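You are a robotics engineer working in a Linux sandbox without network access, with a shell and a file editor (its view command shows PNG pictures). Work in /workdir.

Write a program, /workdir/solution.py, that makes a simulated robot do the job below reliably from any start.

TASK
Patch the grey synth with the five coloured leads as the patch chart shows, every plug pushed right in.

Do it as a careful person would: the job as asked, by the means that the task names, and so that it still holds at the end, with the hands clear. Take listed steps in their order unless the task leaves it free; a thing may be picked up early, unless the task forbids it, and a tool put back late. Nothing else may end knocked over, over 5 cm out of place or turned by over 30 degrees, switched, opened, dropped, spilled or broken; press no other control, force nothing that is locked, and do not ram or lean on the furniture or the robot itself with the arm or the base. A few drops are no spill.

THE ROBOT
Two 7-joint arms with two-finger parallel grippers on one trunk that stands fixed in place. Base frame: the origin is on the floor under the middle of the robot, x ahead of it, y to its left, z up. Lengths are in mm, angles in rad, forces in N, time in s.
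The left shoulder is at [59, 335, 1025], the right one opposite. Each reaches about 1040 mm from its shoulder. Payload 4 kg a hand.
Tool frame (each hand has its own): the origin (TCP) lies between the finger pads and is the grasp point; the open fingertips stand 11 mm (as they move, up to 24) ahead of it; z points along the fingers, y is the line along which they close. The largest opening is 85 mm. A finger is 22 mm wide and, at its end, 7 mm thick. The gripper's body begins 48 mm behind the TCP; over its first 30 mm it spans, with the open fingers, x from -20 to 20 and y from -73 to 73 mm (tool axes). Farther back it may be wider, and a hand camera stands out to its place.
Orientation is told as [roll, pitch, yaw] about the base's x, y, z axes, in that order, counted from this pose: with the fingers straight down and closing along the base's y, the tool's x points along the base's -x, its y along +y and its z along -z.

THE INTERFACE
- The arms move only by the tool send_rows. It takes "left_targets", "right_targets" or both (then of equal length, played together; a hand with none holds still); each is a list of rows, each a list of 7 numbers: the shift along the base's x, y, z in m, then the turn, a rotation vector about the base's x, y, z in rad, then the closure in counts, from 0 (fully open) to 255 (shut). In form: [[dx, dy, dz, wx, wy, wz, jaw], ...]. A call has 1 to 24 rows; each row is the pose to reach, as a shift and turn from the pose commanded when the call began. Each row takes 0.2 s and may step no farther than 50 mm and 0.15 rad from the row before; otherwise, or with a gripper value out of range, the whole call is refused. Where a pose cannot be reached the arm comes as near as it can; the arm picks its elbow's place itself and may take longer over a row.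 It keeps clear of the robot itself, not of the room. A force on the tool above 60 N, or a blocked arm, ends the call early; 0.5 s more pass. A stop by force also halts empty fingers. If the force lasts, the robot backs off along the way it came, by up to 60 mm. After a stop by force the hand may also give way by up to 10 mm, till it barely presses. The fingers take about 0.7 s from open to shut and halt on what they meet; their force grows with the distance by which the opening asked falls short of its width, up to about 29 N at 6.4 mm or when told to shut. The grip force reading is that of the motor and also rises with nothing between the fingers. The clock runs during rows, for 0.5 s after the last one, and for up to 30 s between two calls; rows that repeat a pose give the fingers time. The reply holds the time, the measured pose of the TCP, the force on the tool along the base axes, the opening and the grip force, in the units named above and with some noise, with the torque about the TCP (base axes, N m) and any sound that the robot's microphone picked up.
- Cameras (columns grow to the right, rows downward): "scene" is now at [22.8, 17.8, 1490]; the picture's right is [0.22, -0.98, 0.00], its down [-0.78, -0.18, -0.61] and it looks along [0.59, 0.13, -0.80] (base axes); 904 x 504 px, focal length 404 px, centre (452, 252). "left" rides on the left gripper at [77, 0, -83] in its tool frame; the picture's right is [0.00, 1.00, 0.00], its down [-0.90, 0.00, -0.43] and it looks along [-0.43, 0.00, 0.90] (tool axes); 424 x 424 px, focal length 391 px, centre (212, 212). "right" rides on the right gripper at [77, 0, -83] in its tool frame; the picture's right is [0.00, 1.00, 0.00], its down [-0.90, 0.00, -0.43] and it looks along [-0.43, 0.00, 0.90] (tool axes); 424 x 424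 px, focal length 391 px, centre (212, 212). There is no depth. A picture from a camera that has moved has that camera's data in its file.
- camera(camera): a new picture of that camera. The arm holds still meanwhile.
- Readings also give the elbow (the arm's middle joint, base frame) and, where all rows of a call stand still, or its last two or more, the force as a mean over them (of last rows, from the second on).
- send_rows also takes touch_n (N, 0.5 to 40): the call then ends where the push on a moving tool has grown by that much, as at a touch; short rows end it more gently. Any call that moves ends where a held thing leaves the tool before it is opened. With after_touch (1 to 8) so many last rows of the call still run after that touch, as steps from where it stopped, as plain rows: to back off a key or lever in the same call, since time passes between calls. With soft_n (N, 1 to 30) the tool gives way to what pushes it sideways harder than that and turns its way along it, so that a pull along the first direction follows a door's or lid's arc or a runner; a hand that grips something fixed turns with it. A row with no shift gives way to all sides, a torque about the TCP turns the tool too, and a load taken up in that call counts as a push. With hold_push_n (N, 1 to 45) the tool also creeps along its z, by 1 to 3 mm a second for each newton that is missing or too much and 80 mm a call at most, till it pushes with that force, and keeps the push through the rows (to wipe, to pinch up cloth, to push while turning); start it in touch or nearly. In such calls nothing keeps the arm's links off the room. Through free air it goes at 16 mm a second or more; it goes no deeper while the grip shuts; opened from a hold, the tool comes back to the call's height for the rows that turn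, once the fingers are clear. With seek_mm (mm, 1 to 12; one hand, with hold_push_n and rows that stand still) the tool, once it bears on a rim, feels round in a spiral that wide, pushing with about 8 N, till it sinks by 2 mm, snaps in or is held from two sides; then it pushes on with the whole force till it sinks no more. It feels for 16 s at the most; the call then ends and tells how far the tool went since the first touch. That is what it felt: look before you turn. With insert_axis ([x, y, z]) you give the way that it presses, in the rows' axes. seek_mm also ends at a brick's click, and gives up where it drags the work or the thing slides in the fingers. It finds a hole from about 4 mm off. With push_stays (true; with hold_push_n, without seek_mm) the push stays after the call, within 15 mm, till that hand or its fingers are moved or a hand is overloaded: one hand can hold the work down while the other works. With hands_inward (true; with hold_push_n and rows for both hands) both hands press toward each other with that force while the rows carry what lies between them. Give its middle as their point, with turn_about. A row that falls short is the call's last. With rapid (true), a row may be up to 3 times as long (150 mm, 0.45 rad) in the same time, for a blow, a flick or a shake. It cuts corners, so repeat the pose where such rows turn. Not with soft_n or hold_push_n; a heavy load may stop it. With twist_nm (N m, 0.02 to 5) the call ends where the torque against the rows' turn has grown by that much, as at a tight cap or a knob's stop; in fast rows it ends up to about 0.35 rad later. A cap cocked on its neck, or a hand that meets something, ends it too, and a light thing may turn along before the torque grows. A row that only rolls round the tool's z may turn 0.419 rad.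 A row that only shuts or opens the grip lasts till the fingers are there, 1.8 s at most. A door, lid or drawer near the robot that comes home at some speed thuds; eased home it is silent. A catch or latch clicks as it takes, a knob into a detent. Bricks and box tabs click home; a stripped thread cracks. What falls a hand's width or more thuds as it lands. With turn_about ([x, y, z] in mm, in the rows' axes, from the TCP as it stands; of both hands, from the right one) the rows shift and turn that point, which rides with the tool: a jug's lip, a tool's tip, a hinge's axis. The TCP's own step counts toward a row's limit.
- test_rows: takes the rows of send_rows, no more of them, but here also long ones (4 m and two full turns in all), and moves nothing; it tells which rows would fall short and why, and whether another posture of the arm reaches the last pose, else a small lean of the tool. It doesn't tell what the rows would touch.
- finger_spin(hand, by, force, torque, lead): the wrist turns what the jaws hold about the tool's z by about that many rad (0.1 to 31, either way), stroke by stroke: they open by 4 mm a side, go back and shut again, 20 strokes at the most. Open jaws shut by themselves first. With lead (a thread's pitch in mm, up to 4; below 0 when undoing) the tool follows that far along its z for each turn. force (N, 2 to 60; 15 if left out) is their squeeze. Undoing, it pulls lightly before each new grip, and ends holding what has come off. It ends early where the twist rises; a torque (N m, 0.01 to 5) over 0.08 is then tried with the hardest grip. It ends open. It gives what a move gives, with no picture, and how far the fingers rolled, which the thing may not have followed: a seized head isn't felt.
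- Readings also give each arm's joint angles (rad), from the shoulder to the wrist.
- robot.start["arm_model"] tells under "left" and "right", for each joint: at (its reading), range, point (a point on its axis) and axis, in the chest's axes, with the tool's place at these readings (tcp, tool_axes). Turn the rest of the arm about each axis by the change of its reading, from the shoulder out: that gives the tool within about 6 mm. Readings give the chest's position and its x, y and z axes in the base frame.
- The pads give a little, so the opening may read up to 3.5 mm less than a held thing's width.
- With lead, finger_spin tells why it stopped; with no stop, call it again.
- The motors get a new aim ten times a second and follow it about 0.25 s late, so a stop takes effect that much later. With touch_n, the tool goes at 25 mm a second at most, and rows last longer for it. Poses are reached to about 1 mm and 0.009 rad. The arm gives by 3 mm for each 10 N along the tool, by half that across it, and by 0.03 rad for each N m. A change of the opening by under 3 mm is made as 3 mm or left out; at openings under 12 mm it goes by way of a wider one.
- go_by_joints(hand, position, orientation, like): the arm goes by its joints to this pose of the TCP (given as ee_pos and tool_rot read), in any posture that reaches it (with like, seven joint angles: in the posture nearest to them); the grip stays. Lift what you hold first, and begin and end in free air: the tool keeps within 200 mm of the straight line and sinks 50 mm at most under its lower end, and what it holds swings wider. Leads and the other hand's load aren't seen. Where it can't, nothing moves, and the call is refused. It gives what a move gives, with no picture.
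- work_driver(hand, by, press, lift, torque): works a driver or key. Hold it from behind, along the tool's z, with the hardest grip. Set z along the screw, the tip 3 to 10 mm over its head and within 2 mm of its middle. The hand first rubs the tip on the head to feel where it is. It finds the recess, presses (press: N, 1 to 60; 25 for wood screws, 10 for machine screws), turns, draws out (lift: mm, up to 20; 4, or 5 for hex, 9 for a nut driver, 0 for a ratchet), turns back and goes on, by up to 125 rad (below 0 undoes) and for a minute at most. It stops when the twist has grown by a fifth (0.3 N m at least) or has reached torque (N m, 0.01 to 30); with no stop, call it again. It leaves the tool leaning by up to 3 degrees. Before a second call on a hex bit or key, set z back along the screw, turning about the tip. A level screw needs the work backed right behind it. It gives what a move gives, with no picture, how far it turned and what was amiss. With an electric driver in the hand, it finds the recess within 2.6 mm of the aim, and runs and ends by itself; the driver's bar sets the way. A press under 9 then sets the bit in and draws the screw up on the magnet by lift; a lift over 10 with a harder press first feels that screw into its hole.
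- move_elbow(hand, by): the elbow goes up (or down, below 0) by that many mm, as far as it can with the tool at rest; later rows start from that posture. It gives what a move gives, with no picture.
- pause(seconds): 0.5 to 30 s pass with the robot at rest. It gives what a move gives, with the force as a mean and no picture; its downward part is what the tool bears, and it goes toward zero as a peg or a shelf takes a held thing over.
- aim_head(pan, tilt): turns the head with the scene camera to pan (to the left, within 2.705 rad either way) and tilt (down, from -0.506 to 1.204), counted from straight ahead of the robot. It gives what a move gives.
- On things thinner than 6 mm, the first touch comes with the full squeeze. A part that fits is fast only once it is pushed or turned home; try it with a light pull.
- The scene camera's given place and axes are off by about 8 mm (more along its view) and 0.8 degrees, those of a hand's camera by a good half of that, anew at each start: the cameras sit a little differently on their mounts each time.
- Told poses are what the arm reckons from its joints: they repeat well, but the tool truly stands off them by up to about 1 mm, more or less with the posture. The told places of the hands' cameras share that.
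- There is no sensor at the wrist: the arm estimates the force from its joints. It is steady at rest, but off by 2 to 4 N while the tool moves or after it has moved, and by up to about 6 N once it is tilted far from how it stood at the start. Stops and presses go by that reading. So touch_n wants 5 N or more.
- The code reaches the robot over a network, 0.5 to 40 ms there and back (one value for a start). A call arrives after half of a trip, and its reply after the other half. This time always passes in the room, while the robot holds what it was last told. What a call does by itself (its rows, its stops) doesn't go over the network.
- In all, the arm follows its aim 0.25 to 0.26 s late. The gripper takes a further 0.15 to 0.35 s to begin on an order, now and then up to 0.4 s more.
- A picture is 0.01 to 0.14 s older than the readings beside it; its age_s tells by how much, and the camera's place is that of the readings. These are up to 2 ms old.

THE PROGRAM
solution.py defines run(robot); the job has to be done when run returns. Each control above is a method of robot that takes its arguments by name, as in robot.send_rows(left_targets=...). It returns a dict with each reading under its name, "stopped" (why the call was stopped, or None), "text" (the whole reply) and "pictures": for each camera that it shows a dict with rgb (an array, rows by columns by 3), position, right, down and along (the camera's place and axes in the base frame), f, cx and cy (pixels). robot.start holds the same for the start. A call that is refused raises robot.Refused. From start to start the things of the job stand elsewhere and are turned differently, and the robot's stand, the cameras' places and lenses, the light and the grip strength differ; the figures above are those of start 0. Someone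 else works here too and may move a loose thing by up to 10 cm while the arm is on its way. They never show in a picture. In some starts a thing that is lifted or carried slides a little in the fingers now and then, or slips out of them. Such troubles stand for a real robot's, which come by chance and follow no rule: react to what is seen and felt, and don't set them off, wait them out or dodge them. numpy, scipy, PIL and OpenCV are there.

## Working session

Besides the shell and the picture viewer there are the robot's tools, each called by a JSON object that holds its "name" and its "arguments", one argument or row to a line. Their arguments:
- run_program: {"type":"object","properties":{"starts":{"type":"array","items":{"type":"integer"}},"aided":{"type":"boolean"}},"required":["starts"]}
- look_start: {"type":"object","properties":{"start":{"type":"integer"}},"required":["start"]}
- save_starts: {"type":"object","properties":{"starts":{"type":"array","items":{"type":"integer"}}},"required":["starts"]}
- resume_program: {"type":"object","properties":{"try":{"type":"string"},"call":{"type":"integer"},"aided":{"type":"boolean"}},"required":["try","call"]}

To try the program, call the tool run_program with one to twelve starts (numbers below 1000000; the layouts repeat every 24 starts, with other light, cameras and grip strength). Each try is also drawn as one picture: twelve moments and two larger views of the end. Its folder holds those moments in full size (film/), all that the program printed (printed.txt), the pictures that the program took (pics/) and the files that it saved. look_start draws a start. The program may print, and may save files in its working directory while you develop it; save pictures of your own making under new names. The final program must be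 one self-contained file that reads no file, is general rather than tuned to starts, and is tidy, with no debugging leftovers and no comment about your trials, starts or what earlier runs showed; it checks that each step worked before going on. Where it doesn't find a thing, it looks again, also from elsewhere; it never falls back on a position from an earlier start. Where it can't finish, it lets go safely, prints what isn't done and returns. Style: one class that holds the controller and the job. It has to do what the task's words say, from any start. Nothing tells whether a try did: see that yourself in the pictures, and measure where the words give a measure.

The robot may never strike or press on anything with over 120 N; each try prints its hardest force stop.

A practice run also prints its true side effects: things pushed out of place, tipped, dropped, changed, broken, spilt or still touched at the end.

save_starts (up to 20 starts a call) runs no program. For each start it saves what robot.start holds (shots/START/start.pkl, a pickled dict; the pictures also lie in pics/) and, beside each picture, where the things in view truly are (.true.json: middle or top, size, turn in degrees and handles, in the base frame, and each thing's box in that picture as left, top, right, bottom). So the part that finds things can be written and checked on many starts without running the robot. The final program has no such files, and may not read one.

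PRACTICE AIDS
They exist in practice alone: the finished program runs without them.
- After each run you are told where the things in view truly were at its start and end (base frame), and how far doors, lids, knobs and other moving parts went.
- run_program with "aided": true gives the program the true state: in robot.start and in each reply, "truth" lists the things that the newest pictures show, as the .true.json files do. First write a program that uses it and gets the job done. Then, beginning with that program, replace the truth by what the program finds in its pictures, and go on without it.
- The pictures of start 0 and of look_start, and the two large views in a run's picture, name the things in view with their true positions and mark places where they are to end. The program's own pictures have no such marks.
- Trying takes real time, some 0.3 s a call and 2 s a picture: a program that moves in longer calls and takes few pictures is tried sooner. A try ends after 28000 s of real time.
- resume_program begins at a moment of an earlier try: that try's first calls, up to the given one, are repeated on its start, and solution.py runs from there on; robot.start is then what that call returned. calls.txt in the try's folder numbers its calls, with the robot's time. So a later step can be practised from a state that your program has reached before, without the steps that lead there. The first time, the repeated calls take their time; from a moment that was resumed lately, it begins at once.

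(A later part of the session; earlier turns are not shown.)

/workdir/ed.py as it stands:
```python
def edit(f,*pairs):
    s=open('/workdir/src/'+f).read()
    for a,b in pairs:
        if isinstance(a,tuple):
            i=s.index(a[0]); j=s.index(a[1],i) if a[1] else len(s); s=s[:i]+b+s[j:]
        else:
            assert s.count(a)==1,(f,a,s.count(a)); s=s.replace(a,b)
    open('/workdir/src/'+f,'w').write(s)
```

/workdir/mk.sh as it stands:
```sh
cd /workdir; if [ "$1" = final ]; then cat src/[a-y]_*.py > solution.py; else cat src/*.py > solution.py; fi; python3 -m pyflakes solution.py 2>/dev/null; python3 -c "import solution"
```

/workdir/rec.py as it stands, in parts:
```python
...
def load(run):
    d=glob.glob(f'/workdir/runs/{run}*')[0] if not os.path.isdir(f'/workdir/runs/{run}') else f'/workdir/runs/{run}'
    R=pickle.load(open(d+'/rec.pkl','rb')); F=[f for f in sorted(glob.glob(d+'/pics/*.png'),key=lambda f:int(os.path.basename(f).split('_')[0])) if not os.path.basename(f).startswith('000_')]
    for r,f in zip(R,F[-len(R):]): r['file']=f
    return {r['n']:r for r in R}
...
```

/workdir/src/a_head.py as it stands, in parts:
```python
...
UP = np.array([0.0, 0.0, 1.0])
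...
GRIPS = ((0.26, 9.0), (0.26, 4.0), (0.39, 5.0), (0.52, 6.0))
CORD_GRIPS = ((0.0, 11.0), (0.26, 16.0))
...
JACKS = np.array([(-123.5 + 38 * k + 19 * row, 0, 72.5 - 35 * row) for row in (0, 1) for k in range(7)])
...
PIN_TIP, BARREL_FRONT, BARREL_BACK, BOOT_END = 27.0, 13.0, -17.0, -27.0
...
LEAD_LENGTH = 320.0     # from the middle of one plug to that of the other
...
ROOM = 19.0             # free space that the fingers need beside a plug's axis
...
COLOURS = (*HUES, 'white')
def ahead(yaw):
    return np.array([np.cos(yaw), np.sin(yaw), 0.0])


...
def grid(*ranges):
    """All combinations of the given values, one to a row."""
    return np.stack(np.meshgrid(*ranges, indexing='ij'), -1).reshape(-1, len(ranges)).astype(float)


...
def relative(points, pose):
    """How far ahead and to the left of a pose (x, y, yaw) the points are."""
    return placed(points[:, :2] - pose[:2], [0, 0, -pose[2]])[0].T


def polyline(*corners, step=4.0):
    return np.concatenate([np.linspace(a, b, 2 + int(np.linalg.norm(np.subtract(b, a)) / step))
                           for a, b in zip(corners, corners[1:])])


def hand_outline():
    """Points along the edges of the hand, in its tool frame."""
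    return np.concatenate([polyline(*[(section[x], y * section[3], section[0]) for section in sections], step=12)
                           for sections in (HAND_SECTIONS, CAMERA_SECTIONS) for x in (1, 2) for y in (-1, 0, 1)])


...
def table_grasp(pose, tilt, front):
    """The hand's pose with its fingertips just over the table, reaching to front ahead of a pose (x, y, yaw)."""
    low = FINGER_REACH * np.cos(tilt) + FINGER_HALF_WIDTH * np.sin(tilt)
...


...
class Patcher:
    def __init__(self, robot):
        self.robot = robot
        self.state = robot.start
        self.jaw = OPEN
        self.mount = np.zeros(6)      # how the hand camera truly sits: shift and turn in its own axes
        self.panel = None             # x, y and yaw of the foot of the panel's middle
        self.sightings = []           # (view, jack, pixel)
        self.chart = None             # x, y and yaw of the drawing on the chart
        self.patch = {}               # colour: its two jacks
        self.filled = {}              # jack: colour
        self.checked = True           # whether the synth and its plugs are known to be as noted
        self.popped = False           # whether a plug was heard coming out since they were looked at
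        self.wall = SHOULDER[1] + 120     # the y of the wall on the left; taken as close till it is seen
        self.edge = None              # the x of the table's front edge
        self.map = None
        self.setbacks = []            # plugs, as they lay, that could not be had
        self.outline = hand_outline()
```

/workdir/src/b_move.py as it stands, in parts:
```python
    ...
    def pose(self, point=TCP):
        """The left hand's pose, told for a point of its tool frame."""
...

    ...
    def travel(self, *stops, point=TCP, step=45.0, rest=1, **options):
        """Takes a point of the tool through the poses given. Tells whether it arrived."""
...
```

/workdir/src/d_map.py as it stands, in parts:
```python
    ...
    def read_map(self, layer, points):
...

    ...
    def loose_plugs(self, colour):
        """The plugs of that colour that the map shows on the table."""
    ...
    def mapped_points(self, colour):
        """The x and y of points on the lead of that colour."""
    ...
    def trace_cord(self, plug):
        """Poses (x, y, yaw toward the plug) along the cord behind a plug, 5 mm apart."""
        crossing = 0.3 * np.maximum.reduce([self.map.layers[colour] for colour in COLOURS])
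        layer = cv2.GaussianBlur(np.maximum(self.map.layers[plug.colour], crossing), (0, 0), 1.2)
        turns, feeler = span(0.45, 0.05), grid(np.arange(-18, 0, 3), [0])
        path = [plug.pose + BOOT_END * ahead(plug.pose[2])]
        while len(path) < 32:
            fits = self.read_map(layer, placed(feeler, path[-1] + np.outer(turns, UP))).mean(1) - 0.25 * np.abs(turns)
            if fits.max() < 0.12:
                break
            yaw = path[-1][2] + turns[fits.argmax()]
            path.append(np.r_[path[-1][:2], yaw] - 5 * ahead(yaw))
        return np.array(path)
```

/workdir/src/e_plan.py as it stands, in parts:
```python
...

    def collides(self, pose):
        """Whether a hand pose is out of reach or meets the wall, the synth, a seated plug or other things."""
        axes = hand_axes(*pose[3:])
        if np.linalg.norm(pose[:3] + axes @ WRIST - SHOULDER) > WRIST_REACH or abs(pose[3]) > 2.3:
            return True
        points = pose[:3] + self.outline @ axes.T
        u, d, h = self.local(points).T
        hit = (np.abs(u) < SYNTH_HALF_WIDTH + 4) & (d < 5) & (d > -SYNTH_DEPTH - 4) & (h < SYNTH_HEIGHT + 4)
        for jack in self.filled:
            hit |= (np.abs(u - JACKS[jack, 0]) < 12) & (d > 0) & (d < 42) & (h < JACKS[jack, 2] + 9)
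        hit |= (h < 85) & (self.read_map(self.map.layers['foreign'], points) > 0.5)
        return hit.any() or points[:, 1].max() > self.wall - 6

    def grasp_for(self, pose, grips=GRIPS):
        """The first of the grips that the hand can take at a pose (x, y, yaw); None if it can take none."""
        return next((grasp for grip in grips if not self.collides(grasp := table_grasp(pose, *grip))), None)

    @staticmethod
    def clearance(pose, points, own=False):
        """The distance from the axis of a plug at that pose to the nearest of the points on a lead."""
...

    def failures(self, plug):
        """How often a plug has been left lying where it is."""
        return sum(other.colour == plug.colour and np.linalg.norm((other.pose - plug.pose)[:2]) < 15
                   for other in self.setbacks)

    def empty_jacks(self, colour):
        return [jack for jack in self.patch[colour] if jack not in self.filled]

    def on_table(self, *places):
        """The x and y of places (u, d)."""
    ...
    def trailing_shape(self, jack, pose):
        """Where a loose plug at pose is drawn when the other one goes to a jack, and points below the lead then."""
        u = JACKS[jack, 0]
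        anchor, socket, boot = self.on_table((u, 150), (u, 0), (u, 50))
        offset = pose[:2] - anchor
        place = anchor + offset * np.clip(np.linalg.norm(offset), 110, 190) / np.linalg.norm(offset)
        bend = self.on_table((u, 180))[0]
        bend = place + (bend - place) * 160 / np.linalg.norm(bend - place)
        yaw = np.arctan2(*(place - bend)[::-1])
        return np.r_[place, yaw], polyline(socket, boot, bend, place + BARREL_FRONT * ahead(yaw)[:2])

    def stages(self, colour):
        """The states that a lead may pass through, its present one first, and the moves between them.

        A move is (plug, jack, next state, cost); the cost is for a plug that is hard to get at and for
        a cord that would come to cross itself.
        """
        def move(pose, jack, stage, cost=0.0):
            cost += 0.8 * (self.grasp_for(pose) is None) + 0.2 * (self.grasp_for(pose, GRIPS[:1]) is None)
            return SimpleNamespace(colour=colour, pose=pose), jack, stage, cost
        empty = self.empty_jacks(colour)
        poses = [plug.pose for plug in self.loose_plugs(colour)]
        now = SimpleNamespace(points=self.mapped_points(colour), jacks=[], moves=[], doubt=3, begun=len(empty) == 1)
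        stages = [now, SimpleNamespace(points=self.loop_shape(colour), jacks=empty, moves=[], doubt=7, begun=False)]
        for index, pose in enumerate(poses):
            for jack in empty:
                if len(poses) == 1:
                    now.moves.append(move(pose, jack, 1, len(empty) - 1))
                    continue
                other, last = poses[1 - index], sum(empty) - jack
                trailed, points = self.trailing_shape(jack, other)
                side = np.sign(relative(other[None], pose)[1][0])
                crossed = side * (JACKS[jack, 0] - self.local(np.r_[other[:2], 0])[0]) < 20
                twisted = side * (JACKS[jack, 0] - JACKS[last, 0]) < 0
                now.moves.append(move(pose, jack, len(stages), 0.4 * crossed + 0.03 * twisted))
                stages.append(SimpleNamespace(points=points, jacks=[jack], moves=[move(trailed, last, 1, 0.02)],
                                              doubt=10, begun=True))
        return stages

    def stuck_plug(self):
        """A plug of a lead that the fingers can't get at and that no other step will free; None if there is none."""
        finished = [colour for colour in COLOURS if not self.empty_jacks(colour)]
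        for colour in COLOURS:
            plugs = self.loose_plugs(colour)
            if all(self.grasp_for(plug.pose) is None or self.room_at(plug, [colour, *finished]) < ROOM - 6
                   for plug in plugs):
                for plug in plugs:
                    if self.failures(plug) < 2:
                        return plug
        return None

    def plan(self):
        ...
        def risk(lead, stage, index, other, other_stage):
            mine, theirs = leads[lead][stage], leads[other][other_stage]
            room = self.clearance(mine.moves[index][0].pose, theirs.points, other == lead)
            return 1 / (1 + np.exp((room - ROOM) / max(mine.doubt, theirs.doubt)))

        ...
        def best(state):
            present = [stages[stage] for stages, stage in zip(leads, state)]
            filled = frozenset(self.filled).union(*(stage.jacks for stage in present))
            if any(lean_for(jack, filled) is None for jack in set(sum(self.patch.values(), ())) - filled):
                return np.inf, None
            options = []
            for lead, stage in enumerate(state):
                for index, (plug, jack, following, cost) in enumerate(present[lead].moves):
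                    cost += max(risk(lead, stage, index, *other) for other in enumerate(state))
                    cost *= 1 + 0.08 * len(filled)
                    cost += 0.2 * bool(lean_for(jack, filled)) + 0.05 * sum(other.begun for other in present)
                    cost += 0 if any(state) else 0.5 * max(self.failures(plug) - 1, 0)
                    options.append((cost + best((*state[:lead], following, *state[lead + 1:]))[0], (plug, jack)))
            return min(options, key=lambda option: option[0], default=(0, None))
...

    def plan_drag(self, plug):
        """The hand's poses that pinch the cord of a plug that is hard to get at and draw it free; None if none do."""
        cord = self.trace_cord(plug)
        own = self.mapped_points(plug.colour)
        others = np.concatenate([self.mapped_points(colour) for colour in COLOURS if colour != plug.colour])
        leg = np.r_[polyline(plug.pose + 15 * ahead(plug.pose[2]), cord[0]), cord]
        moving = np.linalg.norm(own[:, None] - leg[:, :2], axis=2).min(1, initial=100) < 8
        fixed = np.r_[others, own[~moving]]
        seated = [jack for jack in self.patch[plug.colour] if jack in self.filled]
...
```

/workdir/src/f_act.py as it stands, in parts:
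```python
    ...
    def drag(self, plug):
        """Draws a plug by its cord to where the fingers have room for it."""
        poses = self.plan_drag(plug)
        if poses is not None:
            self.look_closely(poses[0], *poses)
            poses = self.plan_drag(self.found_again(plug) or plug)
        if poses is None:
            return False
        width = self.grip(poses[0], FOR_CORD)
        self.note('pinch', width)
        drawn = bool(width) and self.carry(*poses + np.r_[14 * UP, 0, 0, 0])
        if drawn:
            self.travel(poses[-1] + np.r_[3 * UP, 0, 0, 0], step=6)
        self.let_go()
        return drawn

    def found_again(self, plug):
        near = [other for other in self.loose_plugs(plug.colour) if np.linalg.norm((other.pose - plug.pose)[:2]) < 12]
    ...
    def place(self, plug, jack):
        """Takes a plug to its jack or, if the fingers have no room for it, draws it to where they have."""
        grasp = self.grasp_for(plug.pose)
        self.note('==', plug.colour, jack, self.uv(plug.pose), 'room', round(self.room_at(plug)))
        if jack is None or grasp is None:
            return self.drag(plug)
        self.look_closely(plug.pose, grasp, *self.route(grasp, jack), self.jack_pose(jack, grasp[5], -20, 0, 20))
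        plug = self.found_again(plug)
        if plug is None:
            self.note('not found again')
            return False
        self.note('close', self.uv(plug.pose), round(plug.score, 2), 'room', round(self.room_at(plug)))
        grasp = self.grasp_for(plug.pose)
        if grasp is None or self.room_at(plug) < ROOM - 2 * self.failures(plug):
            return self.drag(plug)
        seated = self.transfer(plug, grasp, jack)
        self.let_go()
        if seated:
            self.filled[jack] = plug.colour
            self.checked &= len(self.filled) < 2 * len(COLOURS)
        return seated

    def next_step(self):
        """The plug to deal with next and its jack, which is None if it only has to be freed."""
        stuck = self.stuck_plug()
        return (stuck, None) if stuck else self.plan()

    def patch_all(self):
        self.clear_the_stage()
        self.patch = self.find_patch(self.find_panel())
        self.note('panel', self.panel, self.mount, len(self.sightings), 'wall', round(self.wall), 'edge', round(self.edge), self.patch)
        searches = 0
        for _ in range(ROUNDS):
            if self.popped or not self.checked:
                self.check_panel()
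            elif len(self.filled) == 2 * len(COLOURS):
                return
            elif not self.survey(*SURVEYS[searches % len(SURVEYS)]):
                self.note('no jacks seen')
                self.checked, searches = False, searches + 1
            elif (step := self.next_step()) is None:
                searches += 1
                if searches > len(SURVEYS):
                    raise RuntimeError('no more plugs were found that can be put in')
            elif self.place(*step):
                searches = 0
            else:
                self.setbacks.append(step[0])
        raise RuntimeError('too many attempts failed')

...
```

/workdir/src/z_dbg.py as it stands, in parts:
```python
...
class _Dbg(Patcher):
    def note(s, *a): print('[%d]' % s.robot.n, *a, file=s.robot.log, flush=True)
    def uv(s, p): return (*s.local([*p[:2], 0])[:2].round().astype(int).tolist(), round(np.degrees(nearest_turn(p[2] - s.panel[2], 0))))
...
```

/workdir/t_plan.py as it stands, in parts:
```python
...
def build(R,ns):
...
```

View /workdir/v/a.png

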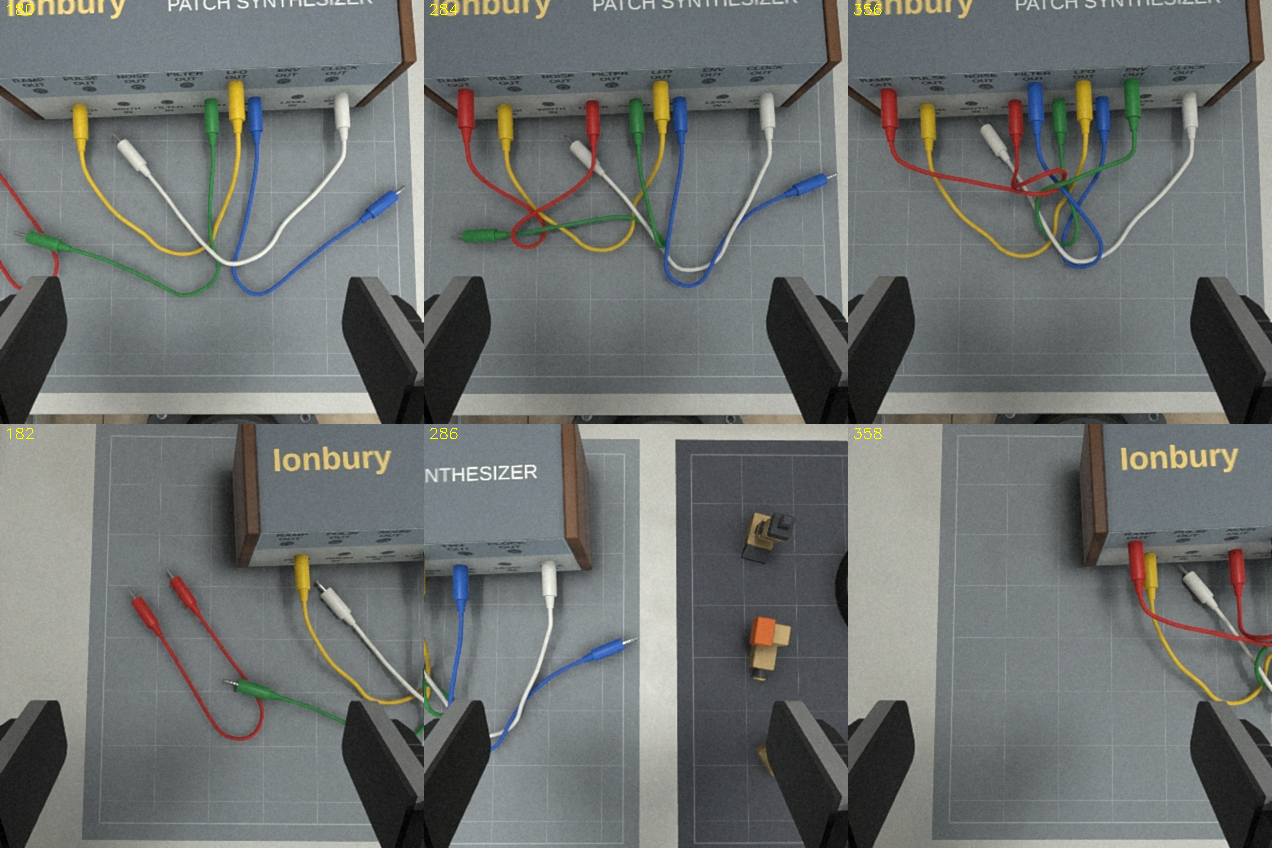

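```bash
cd /workdir && python3 - <<'E'
from ed import edit
edit('a_head.py',
("def hand_outline():", '''def drawn_along(chain, target):
    """The shapes that a chain of points (x, y) takes as its first is drawn straight to target."""
    shapes, lengths = [chain], np.linalg.norm(np.diff(chain, axis=0), axis=1)
    for place in np.linspace(chain[0], target, 7)[1:]:
        shape = [place]
        for point, length in zip(shapes[-1][1:], lengths):
            shape.append(shape[-1] + (point - shape[-1]) * length / np.linalg.norm(point - shape[-1]))
        shapes.append(shape)
    return np.array(shapes)


def heading(offsets):
    return np.arctan2(offsets[..., 1], offsets[..., 0])


def hand_outline():'''),
("        self.setbacks = []            # plugs, as they lay, that could not be had\n",
 "        self.setbacks = []            # (colour, place) of each plug or cord that could not be had\n        self.freed = None             # the colour of the plug that has just been drawn free\n"))
edit('d_map.py',("while len(path) < 32:","while len(path) < 42:"))
edit('e_plan.py',
(("    def collides(self, pose):","        axes = hand_axes"),'''    def collides(self, pose, jacks=()):
        """Whether a hand pose is out of reach or meets something, with plugs in these jacks as well."""
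'''),
("        for jack in self.filled:\n            hit","        for jack in (*self.filled, *jacks):\n            hit"),
(("    def grasp_for(","    @staticmethod"),'''    def grasp_for(self, pose, grips=GRIPS, jacks=()):
        """The first of the grips that the hand can take at a pose (x, y, yaw); None if it can take none."""
        return next((grasp for grip in grips if not self.collides(grasp := table_grasp(pose, *grip), jacks)), None)

'''),
(("    def failures(","    def empty_jacks"),'''    def failures(self, colour, pose):
        """How often a lead could not be had at that place."""
        return sum(other == colour and np.linalg.norm((place - pose)[:2]) < 15 for other, place in self.setbacks)

'''),
("offset = pose[:2] - anchor\n        place = anchor + offset * np.clip(np.linalg.norm(offset), 110, 190) / np.linalg.norm(offset)",
 "offset = pose[:2] + 10 * ahead(self.panel[2])[:2] - anchor\n        place = anchor + offset * np.clip(np.linalg.norm(offset), 110, 205) / np.linalg.norm(offset)"),
("yaw = np.arctan2(*(place - bend)[::-1])","yaw = heading(place - bend)"),
("0.03 * twisted","0.1 * twisted"),
("if self.failures(plug) < 2:","if self.failures(colour, plug.pose) < 2:"),
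('''            room = self.clearance(mine.moves[index][0].pose, theirs.points, other == lead)
''','''            pose = mine.moves[index][0].pose
            if theirs.jacks and self.grasp_for(pose, jacks=theirs.jacks) is None:
                return 1
            room = self.clearance(pose, theirs.points, other == lead)
'''),
("0.05 * sum(other.begun","0.08 * sum(other.begun"),
("                    cost += 0 if any(state) else 0.5 * max(self.failures(plug) - 1, 0)\n",
 "                    if not any(state):\n                        cost += 0.5 * max(self.failures(plug.colour, plug.pose) - 1, 0) - (plug.colour == self.freed)\n"),
(("    def plan_drag(",None),'''    def pinches(self, plug):
        """Where the fingers have room on a plug's cord: the grasp, its cost, the cord up to it, and what else lies about."""
        cord = self.trace_cord(plug)
        points = {colour: self.mapped_points(colour) for colour in COLOURS}
        own = points.pop(plug.colour)
        for index, pinch in list(enumerate(cord))[3:]:
            leg = np.r_[polyline(plug.pose + 15 * ahead(plug.pose[2]), cord[0]), cord[:index + 6]]
            fixed = np.concatenate([own[np.linalg.norm(own[:, None] - leg[:, :2], axis=2).min(1) > 8], *points.values()])
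            along, aside = relative(fixed, pinch)
            room = np.hypot(np.maximum(np.abs(along) - 4, 0), aside).min(initial=100)
            seen = self.read_map(self.map.layers[plug.colour], pinch[None])[0] > 0.4
            grasp = self.grasp_for(pinch + np.pi * UP * (np.cos(pinch[2]) < -0.2), CORD_GRIPS)
            if seen and grasp is not None and pinch[0] > self.edge + 10 and room > 12 - self.failures(plug.colour, plug.pose):
                cost = 0.01 * index + 0.5 * grasp[5] + max(0, 24 - room) / 30 + max(0, 17 - room) / 4
                yield grasp, cost + self.failures(plug.colour, grasp), cord[:index + 1], fixed

    def plan_drag(self, plug):
        """The hand's poses that pinch the cord of a plug that is hard to get at and draw it free; None if none do."""
        others = [colour for colour in COLOURS if colour != plug.colour]
        cords, loops = (np.concatenate([*map(shape, others)]) for shape in (self.mapped_points, self.loop_shape))
        seated = [JACKS[jack, 0] for jack in self.patch[plug.colour] if jack in self.filled]
        options = []
        for grasp, price, cord, fixed in self.pinches(plug):
            pinch, rest = cord[-1], LEAD_LENGTH + 2 * BOOT_END - 5 * len(cord)
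            chain = np.array([pinch, *cord[:-8][18::100], plug.pose])[:, :2]
            for direction, distance in grid(np.arange(0, 2 * np.pi, np.pi / 8), (45, 80, 120)):
                target = pinch[:2] + distance * ahead(direction)[:2]
                shapes = drawn_along(chain, target)
                turns = np.unwrap(heading(shapes[:, 1] - shapes[:, 0]))
                path = np.c_[shapes[:, 0], grasp[3] + turns - turns[0]]
                end = np.r_[shapes[-1, -1], heading(shapes[-1, -1] - shapes[-1, -2])]
                if np.cos(direction - pinch[2]) > 0.45 or min(target[0], end[0] - 30) < self.edge + 15:
                    continue
                cost = price + 0.001 * distance + 1 / (1 + np.exp((self.clearance(end, fixed) - ROOM - 5) / 8))
                cost += 0.25 * (self.clearance(end, loops) < ROOM + 5)
                cost += 0.4 * (min(self.clearance(pose, cords) for pose in path) < 12)
                for u in seated:
                    boot, anchor = self.on_table((u, 40), (u, 150))
                    cost += 10 * (np.linalg.norm(target - boot) > max(0.78 * rest, np.linalg.norm(pinch[:2] - boot)))
                    cost += 0.004 * abs(np.linalg.norm(end[:2] - anchor) - 150) + max(0, 110 - rest) / 60
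                options.append((cost, grasp[5], path, end))
        for cost, tilt, path, end in sorted(options, key=lambda option: option[0]):
            poses = np.array([table_grasp(pose, tilt, dict(CORD_GRIPS)[tilt]) for pose in path])
            if cost < 10 and self.grasp_for(end) is not None and not any(map(self.collides, poses)):
                self.note('drag plan', round(cost, 2), 'pinch', self.uv(path[0]), tilt, 'to', self.uv(path[-1]), 'plug to', self.uv(end))
                return poses[::3]
        return None
'''))
edit('f_act.py',
('''            self.travel(poses[-1] + np.r_[3 * UP, 0, 0, 0], step=6)
''','''            self.travel(poses[-1] + np.r_[3 * UP, 0, 0, 0], step=6)
            self.freed = plug.colour
        else:
            self.setbacks.append((plug.colour, poses[0, :3]))
'''),
("        grasp = self.grasp_for(plug.pose)\n        self.note('=='","        grasp, self.freed = self.grasp_for(plug.pose), None\n        self.note('=='"),
("ROOM - 2 * self.failures(plug):","ROOM - 2 * self.failures(plug.colour, plug.pose):"),
("        stuck = self.stuck_plug()\n","        stuck = None if self.freed else self.stuck_plug()\n"),
("self.setbacks.append(step[0])","self.setbacks.append((step[0].colour, step[0].pose))"))
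E
sh mk.sh; for a in "354 356 358" "282 284 286" "238 240 242" "260 262 264" "178 180 182" "30 32 34"; do echo "--- $a"; python3 t_plan.py 012_start0 $a; done
```

```text
--- 354 356 358
synth ok True 0.4
[999] loose W(-55, 22, 32)
[999] plan cost time 0.0
white None (-55, 22, 32) 17.216024933469775 0.1
white (-55, 22, 32) 0.9 17 None
0.3
--- 282 284 286
synth ok True 0.4
[999] loose G(-141, 110, 90) B(172, 76, -70) W(-43, 35, 42)
[999] plan cost time 0.1
white None (-43, 35, 42) 2.2644095163430773 0.2
green (-141, 110, 90) 0.91 26 0.26
blue (172, 76, -70) 0.98 51 0.26
white (-43, 35, 42) 0.78 2 None
[999] drag plan 3.6 pinch (49, 148, 73) 0.0 to (129, 152, 92) plug to (6, 74, 58)
0.1
--- 238 240 242
synth ok True 0.4
[999] loose G(-146, 103, 73) B(168, 95, -55) W(-68, 35, 38)
[999] plan cost time 0.1
white None (-68, 35, 38) 23.78378973531367 0.2
green (-146, 103, 73) 0.9 25 0.26
blue (168, 95, -55) 0.98 62 0.26
white (-68, 35, 38) 0.94 24 None
[999] drag plan 1.72 pinch (-25, 93, 35) 0.26 to (29, 152, 39) plug to (-18, 97, 40)
0.5
--- 260 262 264
synth ok True 0.4
[999] loose G(-102, 110, 63) B(184, 79, -53) W(-22, 97, 46)
[999] plan cost time 0.0
green None (-102, 110, 63) 0.7495337675831815 0.1
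green (-102, 110, 63) 0.83 1 0.26
[999] drag plan 1.4 pinch (21, 169, 92) 0.0 to (-6, 93, 121) plug to (-142, 103, 94)
0.4
blue (184, 79, -53) 0.98 64 0.26
white (-22, 97, 46) 1.0 23 0.26
--- 178 180 182
synth ok True 0.4
[999] loose R(-248, 37, 33) R(-212, 19, 32) G(-150, 114, 71) B(167, 94, -55) W(-69, 35, 38)
[999] plan cost 2.36
[999] plan cost time 0.2
white 6 (-69, 35, 38) 23.78378973531367 0.4
red (-248, 37, 33) 0.98 34 0.26
red (-212, 19, 32) 0.97 35 0.52
green (-150, 114, 71) 0.98 6 0.26
[999] drag plan 0.79 pinch (-110, 128, 71) 0.0 to (-84, 204, 30) plug to (-104, 167, 30)
0.6
blue (167, 94, -55) 0.98 62 0.26
white (-69, 35, 38) 0.99 24 0.26
--- 30 32 34
synth ok True 0.4
[999] loose R(-213, 17, 24) R(-252, 35, 24) Y(58, 117, -3) Y(16, 116, -3) G(-293, -30, -11) G(-334, -38, -11) B(132, 75, -32) B(167, 97, -31) W(-39, 70, -19) W(-79, 57, -18)
[999] plan cost 4.04
[999] plan cost time 0.8
blue 11 (132, 75, -32) 34.38000624712235 1.0
red (-213, 17, 24) 0.97 36 0.39
red (-252, 35, 24) 0.97 35 0.26
yellow (58, 117, -3) 0.97 31 0.26
yellow (16, 116, -3) 0.96 34 0.26
green (-293, -30, -11) 0.97 37 0.26
green (-334, -38, -11) 0.97 35 None
0.0
blue (132, 75, -32) 0.98 34 0.26
blue (167, 97, -31) 0.98 37 0.26
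white (-39, 70, -19) 1.0 38 0.26
white (-79, 57, -18) 1.0 35 0.26
```

```bash
cd /workdir && cat > t_drag.py <<'E'
from t_plan import *
R=rec.load(sys.argv[1]); p=build(R,[int(a) for a in sys.argv[3:]])
g=p.loose_plugs(sys.argv[2])[0]
c=p.trace_cord(g); print([p.uv(x) for x in c[::2]])
for grasp,price,cord,fixed in p.pinches(g): print(len(cord),p.uv(cord[-1]),round(grasp[3],2),grasp[5],round(price,2))
p.plan_drag(g)
E
python3 t_drag.py 012_start0 white 354 356 358;python3 t_drag.py 012_start0 white 282 284 286
```

```text
synth ok True 0.4
[(-41, 45, 32), (-36, 54, 32), (-30, 62, 32), (-25, 71, 29), (-21, 80, 23), (-17, 89, 29), (-12, 98, 26), (-8, 107, 23), (-4, 116, 26), (1, 124, 32), (8, 132, 41), (15, 139, 55), (25, 141, 78), (35, 140, 104), (44, 137, 112), (53, 132, 124), (60, 125, 135), (67, 118, 138), (74, 110, 138), (81, 103, 135), (88, 97, 132)]
33 (60, 125, 135) -0.73 0.0 1.56
34 (64, 122, 138) -0.68 0.0 0.59
35 (67, 118, 138) -0.68 0.0 0.45
36 (70, 114, 138) -0.68 0.0 0.35
37 (74, 110, 138) -0.68 0.0 0.36
38 (77, 107, 135) -0.73 0.0 0.37
39 (81, 103, 135) -0.73 0.0 0.51
40 (84, 100, 132) -0.78 0.0 1.01
synth ok True 0.3
[(-25, 55, 42), (-18, 63, 39), (-12, 71, 39), (-6, 79, 36), (0, 87, 36), (6, 95, 36), (11, 103, 33), (17, 112, 33), (22, 120, 39), (28, 128, 30), (33, 137, 30), (40, 144, 45), (49, 148, 73), (59, 149, 88), (68, 147, 113), (77, 141, 128), (83, 134, 142), (89, 126, 148), (93, 117, 159), (97, 107, 159), (100, 98, 159)]
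25 (49, 148, 73) 1.33 0.0 1.88
[999] drag plan 3.6 pinch (49, 148, 73) 0.0 to (129, 152, 92) plug to (6, 74, 58)
```

```bash
cd /workdir && sed -e "s/^            if cost < 10 and self.grasp_for(end)/            print(round(cost,2),self.uv(path[0]),self.uv(path[-1]),self.uv(end),self.grasp_for(end) is None,[int(self.collides(q)) for q in poses])\n&/" solution.py > /tmp/solution.py && cd /tmp && cp /workdir/t_drag.py /workdir/t_plan.py /workdir/rec.py . && python3 t_drag.py 012_start0 white 354 356 358 | sed -n 11,40p
```

```text
2.08 (70, 114, -42) (183, 74, -33) (6, 59, 72) True [0, 0, 0, 0, 0, 0, 1]
2.09 (67, 118, -42) (180, 78, -31) (6, 60, 72) True [0, 0, 0, 1, 0, 0, 0]
2.11 (70, 114, -42) (150, 118, -49) (-17, 56, 57) True [0, 0, 0, 0, 0, 0, 0]
2.11 (67, 118, -42) (147, 122, -48) (-16, 57, 57) True [0, 0, 0, 0, 0, 0, 0]
2.14 (67, 118, -42) (142, 91, -33) (-23, 50, 60) True [0, 0, 0, 0, 1, 0, 0]
2.14 (70, 114, -42) (146, 87, -35) (-23, 49, 61) True [0, 0, 0, 0, 1, 0, 0]
2.15 (70, 114, -42) (159, 34, -16) (-12, 46, 77) True [0, 1, 1, 1, 1, 1, 1]
2.16 (64, 122, -42) (177, 81, -28) (6, 61, 71) True [0, 0, 0, 1, 0, 0, 0]
2.16 (67, 118, -42) (156, 37, -13) (-12, 47, 76) True [0, 0, 1, 1, 1, 1, 1]
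2.17 (74, 110, -42) (187, 70, -35) (5, 58, 73) True [0, 0, 1, 0, 0, 0, 1]
2.17 (64, 122, -42) (143, 126, -46) (-16, 59, 56) True [0, 0, 0, 0, 0, 0, 0]
2.18 (70, 114, -42) (115, 116, -47) (-39, 40, 47) True [0, 0, 0, 0, 0, 0, 0]
2.18 (70, 114, -42) (104, 84, -27) (-46, 33, 47) True [0, 0, 0, 1, 1, 1, 1]
2.19 (67, 118, -42) (112, 120, -46) (-39, 42, 47) True [0, 0, 0, 0, 0, 0, 0]
2.19 (70, 114, -42) (113, 99, -37) (-42, 37, 48) True [0, 0, 0, 0, 0, 0, 1]
2.2 (64, 122, -42) (139, 95, -30) (-22, 51, 60) True [0, 0, 0, 0, 1, 1, 0]
2.2 (67, 118, -42) (100, 88, -25) (-46, 33, 47) True [0, 0, 0, 1, 1, 1, 1]
2.2 (70, 114, -42) (130, 60, -20) (-34, 40, 62) True [0, 0, 1, 1, 1, 1, 1]
2.2 (67, 118, -42) (109, 103, -35) (-41, 38, 48) True [0, 0, 0, 0, 0, 0, 0]
2.21 (67, 118, -42) (126, 64, -18) (-33, 41, 61) True [0, 0, 1, 1, 1, 1, 1]
2.21 (70, 114, -42) (90, 74, -18) (-51, 28, 44) True [0, 0, 1, 1, 1, 1, 1]
2.21 (74, 110, -42) (153, 114, -51) (-18, 54, 57) True [0, 0, 0, 0, 0, 0, 0]
2.22 (67, 118, -42) (86, 77, -16) (-51, 28, 44) True [0, 0, 0, 1, 1, 1, 1]
2.23 (64, 122, -42) (153, 41, -10) (-12, 47, 76) True [0, 0, 1, 1, 1, 1, 1]
2.24 (74, 110, -42) (149, 84, -36) (-24, 48, 61) True [0, 0, 0, 1, 0, 0, 0]
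2.25 (70, 114, -42) (104, 42, -6) (-46, 31, 59) True [0, 1, 1, 1, 1, 1, 1]
2.25 (64, 122, -42) (109, 124, -45) (-38, 43, 46) True [0, 0, 0, 0, 0, 0, 0]
2.25 (74, 110, -42) (163, 30, -18) (-12, 45, 77) True [0, 1, 1, 1, 1, 1, 1]
2.26 (67, 118, -42) (101, 46, -4) (-46, 31, 59) True [0, 0, 1, 1, 1, 1, 1]
2.26 (70, 114, -42) (122, 6, 1) (-35, 33, 77) True [0, 1, 1, 1, 1, 1, 1]
```

```bash
cd /workdir && python3 - <<'E'
from ed import edit
edit('e_plan.py',
('''                for u in seated:
''','''                if self.grasp_for(end) is None:
                    cost += 2.5 - 0.01 * np.linalg.norm((end - plug.pose)[:2])
                for u in seated:
'''),
("if cost < 10 and self.grasp_for(end) is not None and not any","if cost < 10 and not any"))
E
sh mk.sh; for a in "354 356 358" "282 284 286" ; do echo "--- $a"; python3 t_plan.py 012_start0 $a; done
```

```text
--- 354 356 358
synth ok True 0.3
[999] loose W(-55, 22, 32)
[999] plan cost time 0.0
white None (-55, 22, 32) 17.216024933469775 0.1
white (-55, 22, 32) 0.9 17 None
[999] drag plan 4.09 pinch (67, 118, -42) 0.0 to (147, 122, -48) plug to (-16, 57, 57)
0.3
--- 282 284 286
synth ok True 0.3
[999] loose G(-141, 110, 90) B(172, 76, -70) W(-43, 35, 42)
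[999] plan cost time 0.1
white None (-43, 35, 42) 2.2644095163430773 0.1
green (-141, 110, 90) 0.91 26 0.26
blue (172, 76, -70) 0.98 51 0.26
white (-43, 35, 42) 0.78 2 None
[999] drag plan 3.6 pinch (49, 148, 73) 0.0 to (129, 152, 92) plug to (6, 74, 58)
0.1
```

{"name": "run_program", "arguments": {
  "starts": [0,1,2,3,4,5],
  "aided": true
}}

```text
start 0: the program ran to its end; ended at 913 s after 517 calls; force stops 0; side effects: none; picture: runs/013_start0/film.png
truly, at the start (base frame, mm): green patch lead middle [604.0, 402.0, 733.0]; green plug middle [698.0, 408.0, 736.0], turned -99.0 degrees; green plug middle [692.0, 366.0, 736.0], turned -99.0 degrees; red patch lead middle [557.0, 262.0, 733.0]; red plug middle [629.0, 322.0, 736.0], turned -63.0 degrees; red plug middle [648.0, 284.0, 736.0], turned -63.0 degrees; white patch lead middle [522.0, 154.0, 733.0]; white plug middle [616.0, 149.0, 736.0], turned -105.0 degrees; white plug middle [605.0, 109.0, 736.0], turned -105.0 degrees; yellow patch lead middle [470.0, 30.0, 733.0]; yellow plug middle [562.0, 52.0, 736.0], turned -90.0 degrees; yellow plug middle [562.0, 10.0, 736.0], turned -90.0 degrees; blue patch lead middle [518.0, -37.0, 733.0]; blue plug middle [609.0, -62.0, 736.0], turned -119.0 degrees; blue plug middle [589.0, -99.0, 736.0], turned -119.0 degrees; patch synth middle [726.0, 75.0, 780.0], turned -87.0 degrees
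truly, at the end (base frame, mm): green patch lead middle [577.0, 28.0, 777.0]; green plug middle [665.0, 63.0, 767.0], turned -87.0 degrees; green plug middle [667.0, 6.0, 802.0], turned -87.0 degrees; red patch lead middle [588.0, 154.0, 766.0]; red plug middle [663.0, 101.0, 767.0], turned -88.0 degrees; red plug middle [658.0, 196.0, 802.0], turned -87.0 degrees; white patch lead middle [568.0, 1.0, 755.0]; white plug middle [608.0, 117.0, 738.0], turned -33.0 degrees; white plug middle [670.0, -51.0, 767.0], turned -87.0 degrees; yellow patch lead middle [585.0, 104.0, 760.0]; yellow plug middle [659.0, 177.0, 767.0], turned -87.0 degrees; yellow plug middle [666.0, 44.0, 802.0], turned -87.0 degrees; blue patch lead middle [580.0, 47.0, 771.0]; blue plug middle [667.0, 25.0, 767.0], turned -87.0 degrees; blue plug middle [664.0, 82.0, 802.0], turned -87.0 degrees; lamp arm middle [609.0, -237.0, 759.0], turned -100.0 degrees
EXC
filled 9 time 913.1 setbacks 3

start 1: the program ran to its end; ended at 621 s after 352 calls; force stops 0; side effects: none; picture: runs/013_start1/film.png
truly, at the start (base frame, mm): green patch lead middle [603.0, 371.0, 733.0]; green plug middle [693.0, 398.0, 736.0], turned -85.0 degrees; green plug middle [696.0, 356.0, 736.0], turned -85.0 degrees; red patch lead middle [508.0, 251.0, 733.0]; red plug middle [602.0, 258.0, 736.0], turned -99.0 degrees; red plug middle [595.0, 216.0, 736.0], turned -99.0 degrees; white patch lead middle [515.0, 157.0, 733.0]; white plug middle [605.0, 129.0, 736.0], turned -120.0 degrees; white plug middle [584.0, 93.0, 736.0], turned -120.0 degrees; yellow patch lead middle [488.0, 25.0, 733.0]; yellow plug middle [579.0, 51.0, 736.0], turned -87.0 degrees; yellow plug middle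 [581.0, 9.0, 736.0], turned -87.0 degrees; blue patch lead middle [483.0, -102.0, 733.0]; blue plug middle [576.0, -87.0, 736.0], turned -94.0 degrees; blue plug middle [573.0, -129.0, 736.0], turned -94.0 degrees; black piano key middle [527.0, -696.0, 744.0], turned -93.0 degrees
truly, at the end (base frame, mm): green patch lead middle [582.0, 95.0, 775.0]; green plug middle [656.0, 37.0, 802.0], turned -100.0 degrees; green plug middle [665.0, 93.0, 767.0], turned -99.0 degrees; red patch lead middle [595.0, 194.0, 763.0]; red plug middle [687.0, 224.0, 802.0], turned -99.0 degrees; red plug middle [671.0, 130.0, 767.0], turned -99.0 degrees; white patch lead middle [560.0, 8.0, 776.0]; white plug middle [650.0, -1.0, 802.0], turned -99.0 degrees; white plug middle [647.0, -20.0, 767.0], turned -99.0 degrees; yellow patch lead middle [592.0, 141.0, 764.0]; yellow plug middle [684.0, 205.0, 767.0], turned -98.0 degrees; yellow plug middle [662.0, 74.0, 802.0], turned -99.0 degrees; blue patch lead middle [581.0, 115.0, 773.0]; blue plug middle [668.0, 111.0, 802.0], turned -99.0 degrees; blue plug middle [659.0, 55.0, 767.0], turned -100.0 degrees; patch synth middle [728.0, 92.0, 780.0], turned -99.0 degrees
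filled 10 time 621.0 setbacks 1

start 2: the program ran to its end; ended at 569 s after 330 calls; force stops 0; side effects: none; picture: runs/013_start2/film.png
truly, at the start (base frame, mm): green patch lead middle [613.0, 293.0, 733.0]; green plug middle [703.0, 319.0, 736.0], turned -86.0 degrees; green plug middle [706.0, 277.0, 736.0], turned -86.0 degrees; red patch lead middle [463.0, 219.0, 733.0]; red plug middle [557.0, 223.0, 736.0], turned -101.0 degrees; red plug middle [549.0, 181.0, 736.0], turned -101.0 degrees; white patch lead middle [490.0, 142.0, 733.0]; white plug middle [583.0, 137.0, 736.0], turned -106.0 degrees; white plug middle [572.0, 96.0, 736.0], turned -106.0 degrees; yellow patch lead middle [488.0, 61.0, 733.0]; yellow plug middle [581.0, 46.0, 736.0], turned -112.0 degrees; yellow plug middle [565.0, 7.0, 736.0], turned -112.0 degrees; blue patch lead middle [504.0, -106.0, 733.0]; blue plug middle [590.0, -68.0, 736.0], turned -79.0 degrees; blue plug middle [598.0, -109.0, 736.0], turned -79.0 degrees; model head middle [511.0, -256.0, 740.0], turned -60.0 degrees
truly, at the end (base frame, mm): green patch lead middle [625.0, -19.0, 767.0]; green plug middle [683.0, 48.0, 767.0], turned -76.0 degrees; green plug middle [697.0, -7.0, 802.0], turned 104.0 degrees; red patch lead middle [465.0, 216.0, 733.0]; red plug middle [558.0, 206.0, 736.0], turned -108.0 degrees; red plug middle [549.0, 181.0, 736.0], turned -101.0 degrees; white patch lead middle [488.0, 132.0, 733.0]; white plug middle [580.0, 115.0, 736.0], turned -109.0 degrees; white plug middle [570.0, 95.0, 736.0], turned -101.0 degrees; yellow patch lead middle [489.0, 60.0, 733.0]; yellow plug middle [583.0, 43.0, 736.0], turned -109.0 degrees; yellow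 plug middle [565.0, 7.0, 736.0], turned -113.0 degrees; blue patch lead middle [646.0, 59.0, 792.0]; blue plug middle [678.0, 67.0, 802.0], turned 104.0 degrees; blue plug middle [692.0, 12.0, 767.0], turned -76.0 degrees; patch synth middle [740.0, 73.0, 780.0], turned -76.0 degrees
EXC
filled 4 time 569.2 setbacks 2

start 3: the program ran to its end; ended at 820 s after 495 calls; force stops 0; side effects: none; picture: runs/013_start3/film.png
truly, at the start (base frame, mm): green patch lead middle [431.0, 274.0, 733.0]; green plug middle [506.0, 328.0, 736.0], turned -65.0 degrees; green plug middle [524.0, 294.0, 736.0], turned -69.0 degrees; red patch lead middle [456.0, 208.0, 733.0]; red plug middle [548.0, 228.0, 736.0], turned -87.0 degrees; red plug middle [548.0, 187.0, 736.0], turned -93.0 degrees; white patch lead middle [460.0, 137.0, 733.0]; white plug middle [551.0, 156.0, 736.0], turned -91.0 degrees; white plug middle [551.0, 114.0, 736.0], turned -91.0 degrees; yellow patch lead middle [434.0, 47.0, 733.0]; yellow plug middle [525.0, 71.0, 736.0], turned -88.0 degrees; yellow plug middle [527.0, 29.0, 736.0], turned -88.0 degrees; blue patch lead middle [436.0, -50.0, 733.0]; blue plug middle [524.0, -17.0, 736.0], turned -83.0 degrees; blue plug middle [530.0, -59.0, 736.0], turned -83.0 degrees; lamp arm middle [559.0, -237.0, 759.0], turned -100.0 degrees
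truly, at the end (base frame, mm): green patch lead middle [521.0, 88.0, 773.0]; green plug middle [598.0, 44.0, 802.0], turned -99.0 degrees; green plug middle [607.0, 100.0, 767.0], turned -99.0 degrees; red patch lead middle [535.0, 202.0, 769.0]; red plug middle [628.0, 232.0, 802.0], turned -99.0 degrees; red plug middle [613.0, 138.0, 767.0], turned -99.0 degrees; white patch lead middle [472.0, 147.0, 733.0]; white plug middle [568.0, 157.0, 736.0], turned -92.0 degrees; white plug middle [556.0, 109.0, 736.0], turned -90.0 degrees; yellow patch lead middle [506.0, 185.0, 750.0]; yellow plug middle [625.0, 213.0, 767.0], turned -99.0 degrees; yellow plug middle [522.0, 89.0, 736.0], turned -110.0 degrees; blue patch lead middle [521.0, 98.0, 779.0]; blue plug middle [601.0, 63.0, 767.0], turned -99.0 degrees; blue plug middle [610.0, 119.0, 802.0], turned -99.0 degrees; lamp arm middle [559.0, -237.0, 759.0], turned -100.0 degrees
EXC
filled 7 time 820.1 setbacks 8

start 4: the program ran to its end; ended at 493 s after 285 calls; force stops 0; side effects: none; picture: runs/013_start4/film.png
truly, at the start (base frame, mm): green patch lead middle [448.0, 282.0, 733.0]; green plug middle [538.0, 310.0, 736.0], turned -85.0 degrees; green plug middle [541.0, 269.0, 736.0], turned -85.0 degrees; red patch lead middle [410.0, 223.0, 733.0]; red plug middle [504.0, 231.0, 736.0], turned -98.0 degrees; red plug middle [498.0, 189.0, 736.0], turned -98.0 degrees; white patch lead middle [412.0, 152.0, 733.0]; white plug middle [505.0, 150.0, 736.0], turned -104.0 degrees; white plug middle [495.0, 109.0, 736.0], turned -104.0 degrees; yellow patch lead middle [570.0, -114.0, 733.0]; yellow plug middle [653.0, -67.0, 736.0], turned -74.0 degrees; yellow plug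 middle [664.0, -108.0, 736.0], turned -74.0 degrees; blue patch lead middle [454.0, -96.0, 733.0]; blue plug middle [545.0, -72.0, 736.0], turned -89.0 degrees; blue plug middle [546.0, -114.0, 736.0], turned -89.0 degrees; lamp arm middle [558.0, -238.0, 759.0], turned -100.0 degrees
truly, at the end (base frame, mm): green patch lead middle [557.0, 191.0, 739.0]; green plug middle [559.0, 321.0, 736.0], turned -15.0 degrees; green plug middle [661.0, 122.0, 767.0], turned -95.0 degrees; red patch lead middle [581.0, 218.0, 765.0]; red plug middle [670.0, 254.0, 802.0], turned -94.0 degrees; red plug middle [663.0, 160.0, 767.0], turned -94.0 degrees; white patch lead middle [565.0, 28.0, 771.0]; white plug middle [654.0, 27.0, 802.0], turned -94.0 degrees; white plug middle [653.0, 8.0, 767.0], turned -94.0 degrees; yellow patch lead middle [564.0, 198.0, 745.0]; yellow plug middle [669.0, 235.0, 767.0], turned -94.0 degrees; yellow plug middle [598.0, 82.0, 736.0], turned -156.0 degrees; blue patch lead middle [414.0, 298.0, 734.0]; blue plug middle [432.0, 213.0, 736.0], turned -178.0 degrees; blue plug middle [452.0, 215.0, 737.0], turned -147.0 degrees; patch synth middle [723.0, 127.0, 780.0], turned -94.0 degrees
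EXC
filled 6 time 492.7 setbacks 3

start 5: the program ran to its end; ended at 1352 s after 760 calls; force stops 0; side effects: none; picture: runs/013_start5/film.png
truly, at the start (base frame, mm): green patch lead middle [474.0, 345.0, 733.0]; green plug middle [567.0, 353.0, 736.0], turned -98.0 degrees; green plug middle [561.0, 311.0, 736.0], turned -98.0 degrees; red patch lead middle [533.0, 206.0, 733.0]; red plug middle [624.0, 228.0, 736.0], turned -86.0 degrees; red plug middle [626.0, 192.0, 736.0], turned -90.0 degrees; white patch lead middle [515.0, 143.0, 733.0]; white plug middle [608.0, 129.0, 736.0], turned -108.0 degrees; white plug middle [593.0, 92.0, 736.0], turned -112.0 degrees; yellow patch lead middle [501.0, 26.0, 733.0]; yellow plug middle [594.0, 40.0, 736.0], turned -94.0 degrees; yellow plug middle [591.0, -2.0, 736.0], turned -94.0 degrees; blue patch lead middle [583.0, -127.0, 733.0]; blue plug middle [672.0, -96.0, 736.0], turned -84.0 degrees; blue plug middle [676.0, -138.0, 736.0], turned -84.0 degrees; black piano key middle [528.0, -696.0, 744.0], turned -93.0 degrees
truly, at the end (base frame, mm): green patch lead middle [613.0, 132.0, 781.0]; green plug middle [705.0, 136.0, 767.0], turned -100.0 degrees; green plug middle [695.0, 80.0, 802.0], turned -100.0 degrees; red patch lead middle [637.0, 238.0, 761.0]; red plug middle [728.0, 267.0, 802.0], turned -100.0 degrees; red plug middle [712.0, 174.0, 767.0], turned -100.0 degrees; white patch lead middle [602.0, 43.0, 760.0]; white plug middle [688.0, 43.0, 802.0], turned -100.0 degrees; white plug middle [685.0, 24.0, 767.0], turned -100.0 degrees; yellow patch lead middle [647.0, 189.0, 762.0]; yellow plug middle [702.0, 117.0, 802.0], turned -100.0 degrees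; yellow plug middle [725.0, 248.0, 767.0], turned -99.0 degrees; blue patch lead middle [596.0, 74.0, 752.0]; blue plug middle [698.0, 99.0, 767.0], turned -100.0 degrees; blue plug middle [630.0, -33.0, 741.0], turned -166.0 degrees; patch synth middle [767.0, 135.0, 780.0], turned -100.0 degrees
EXC
filled 9 time 1351.8 setbacks 13
```

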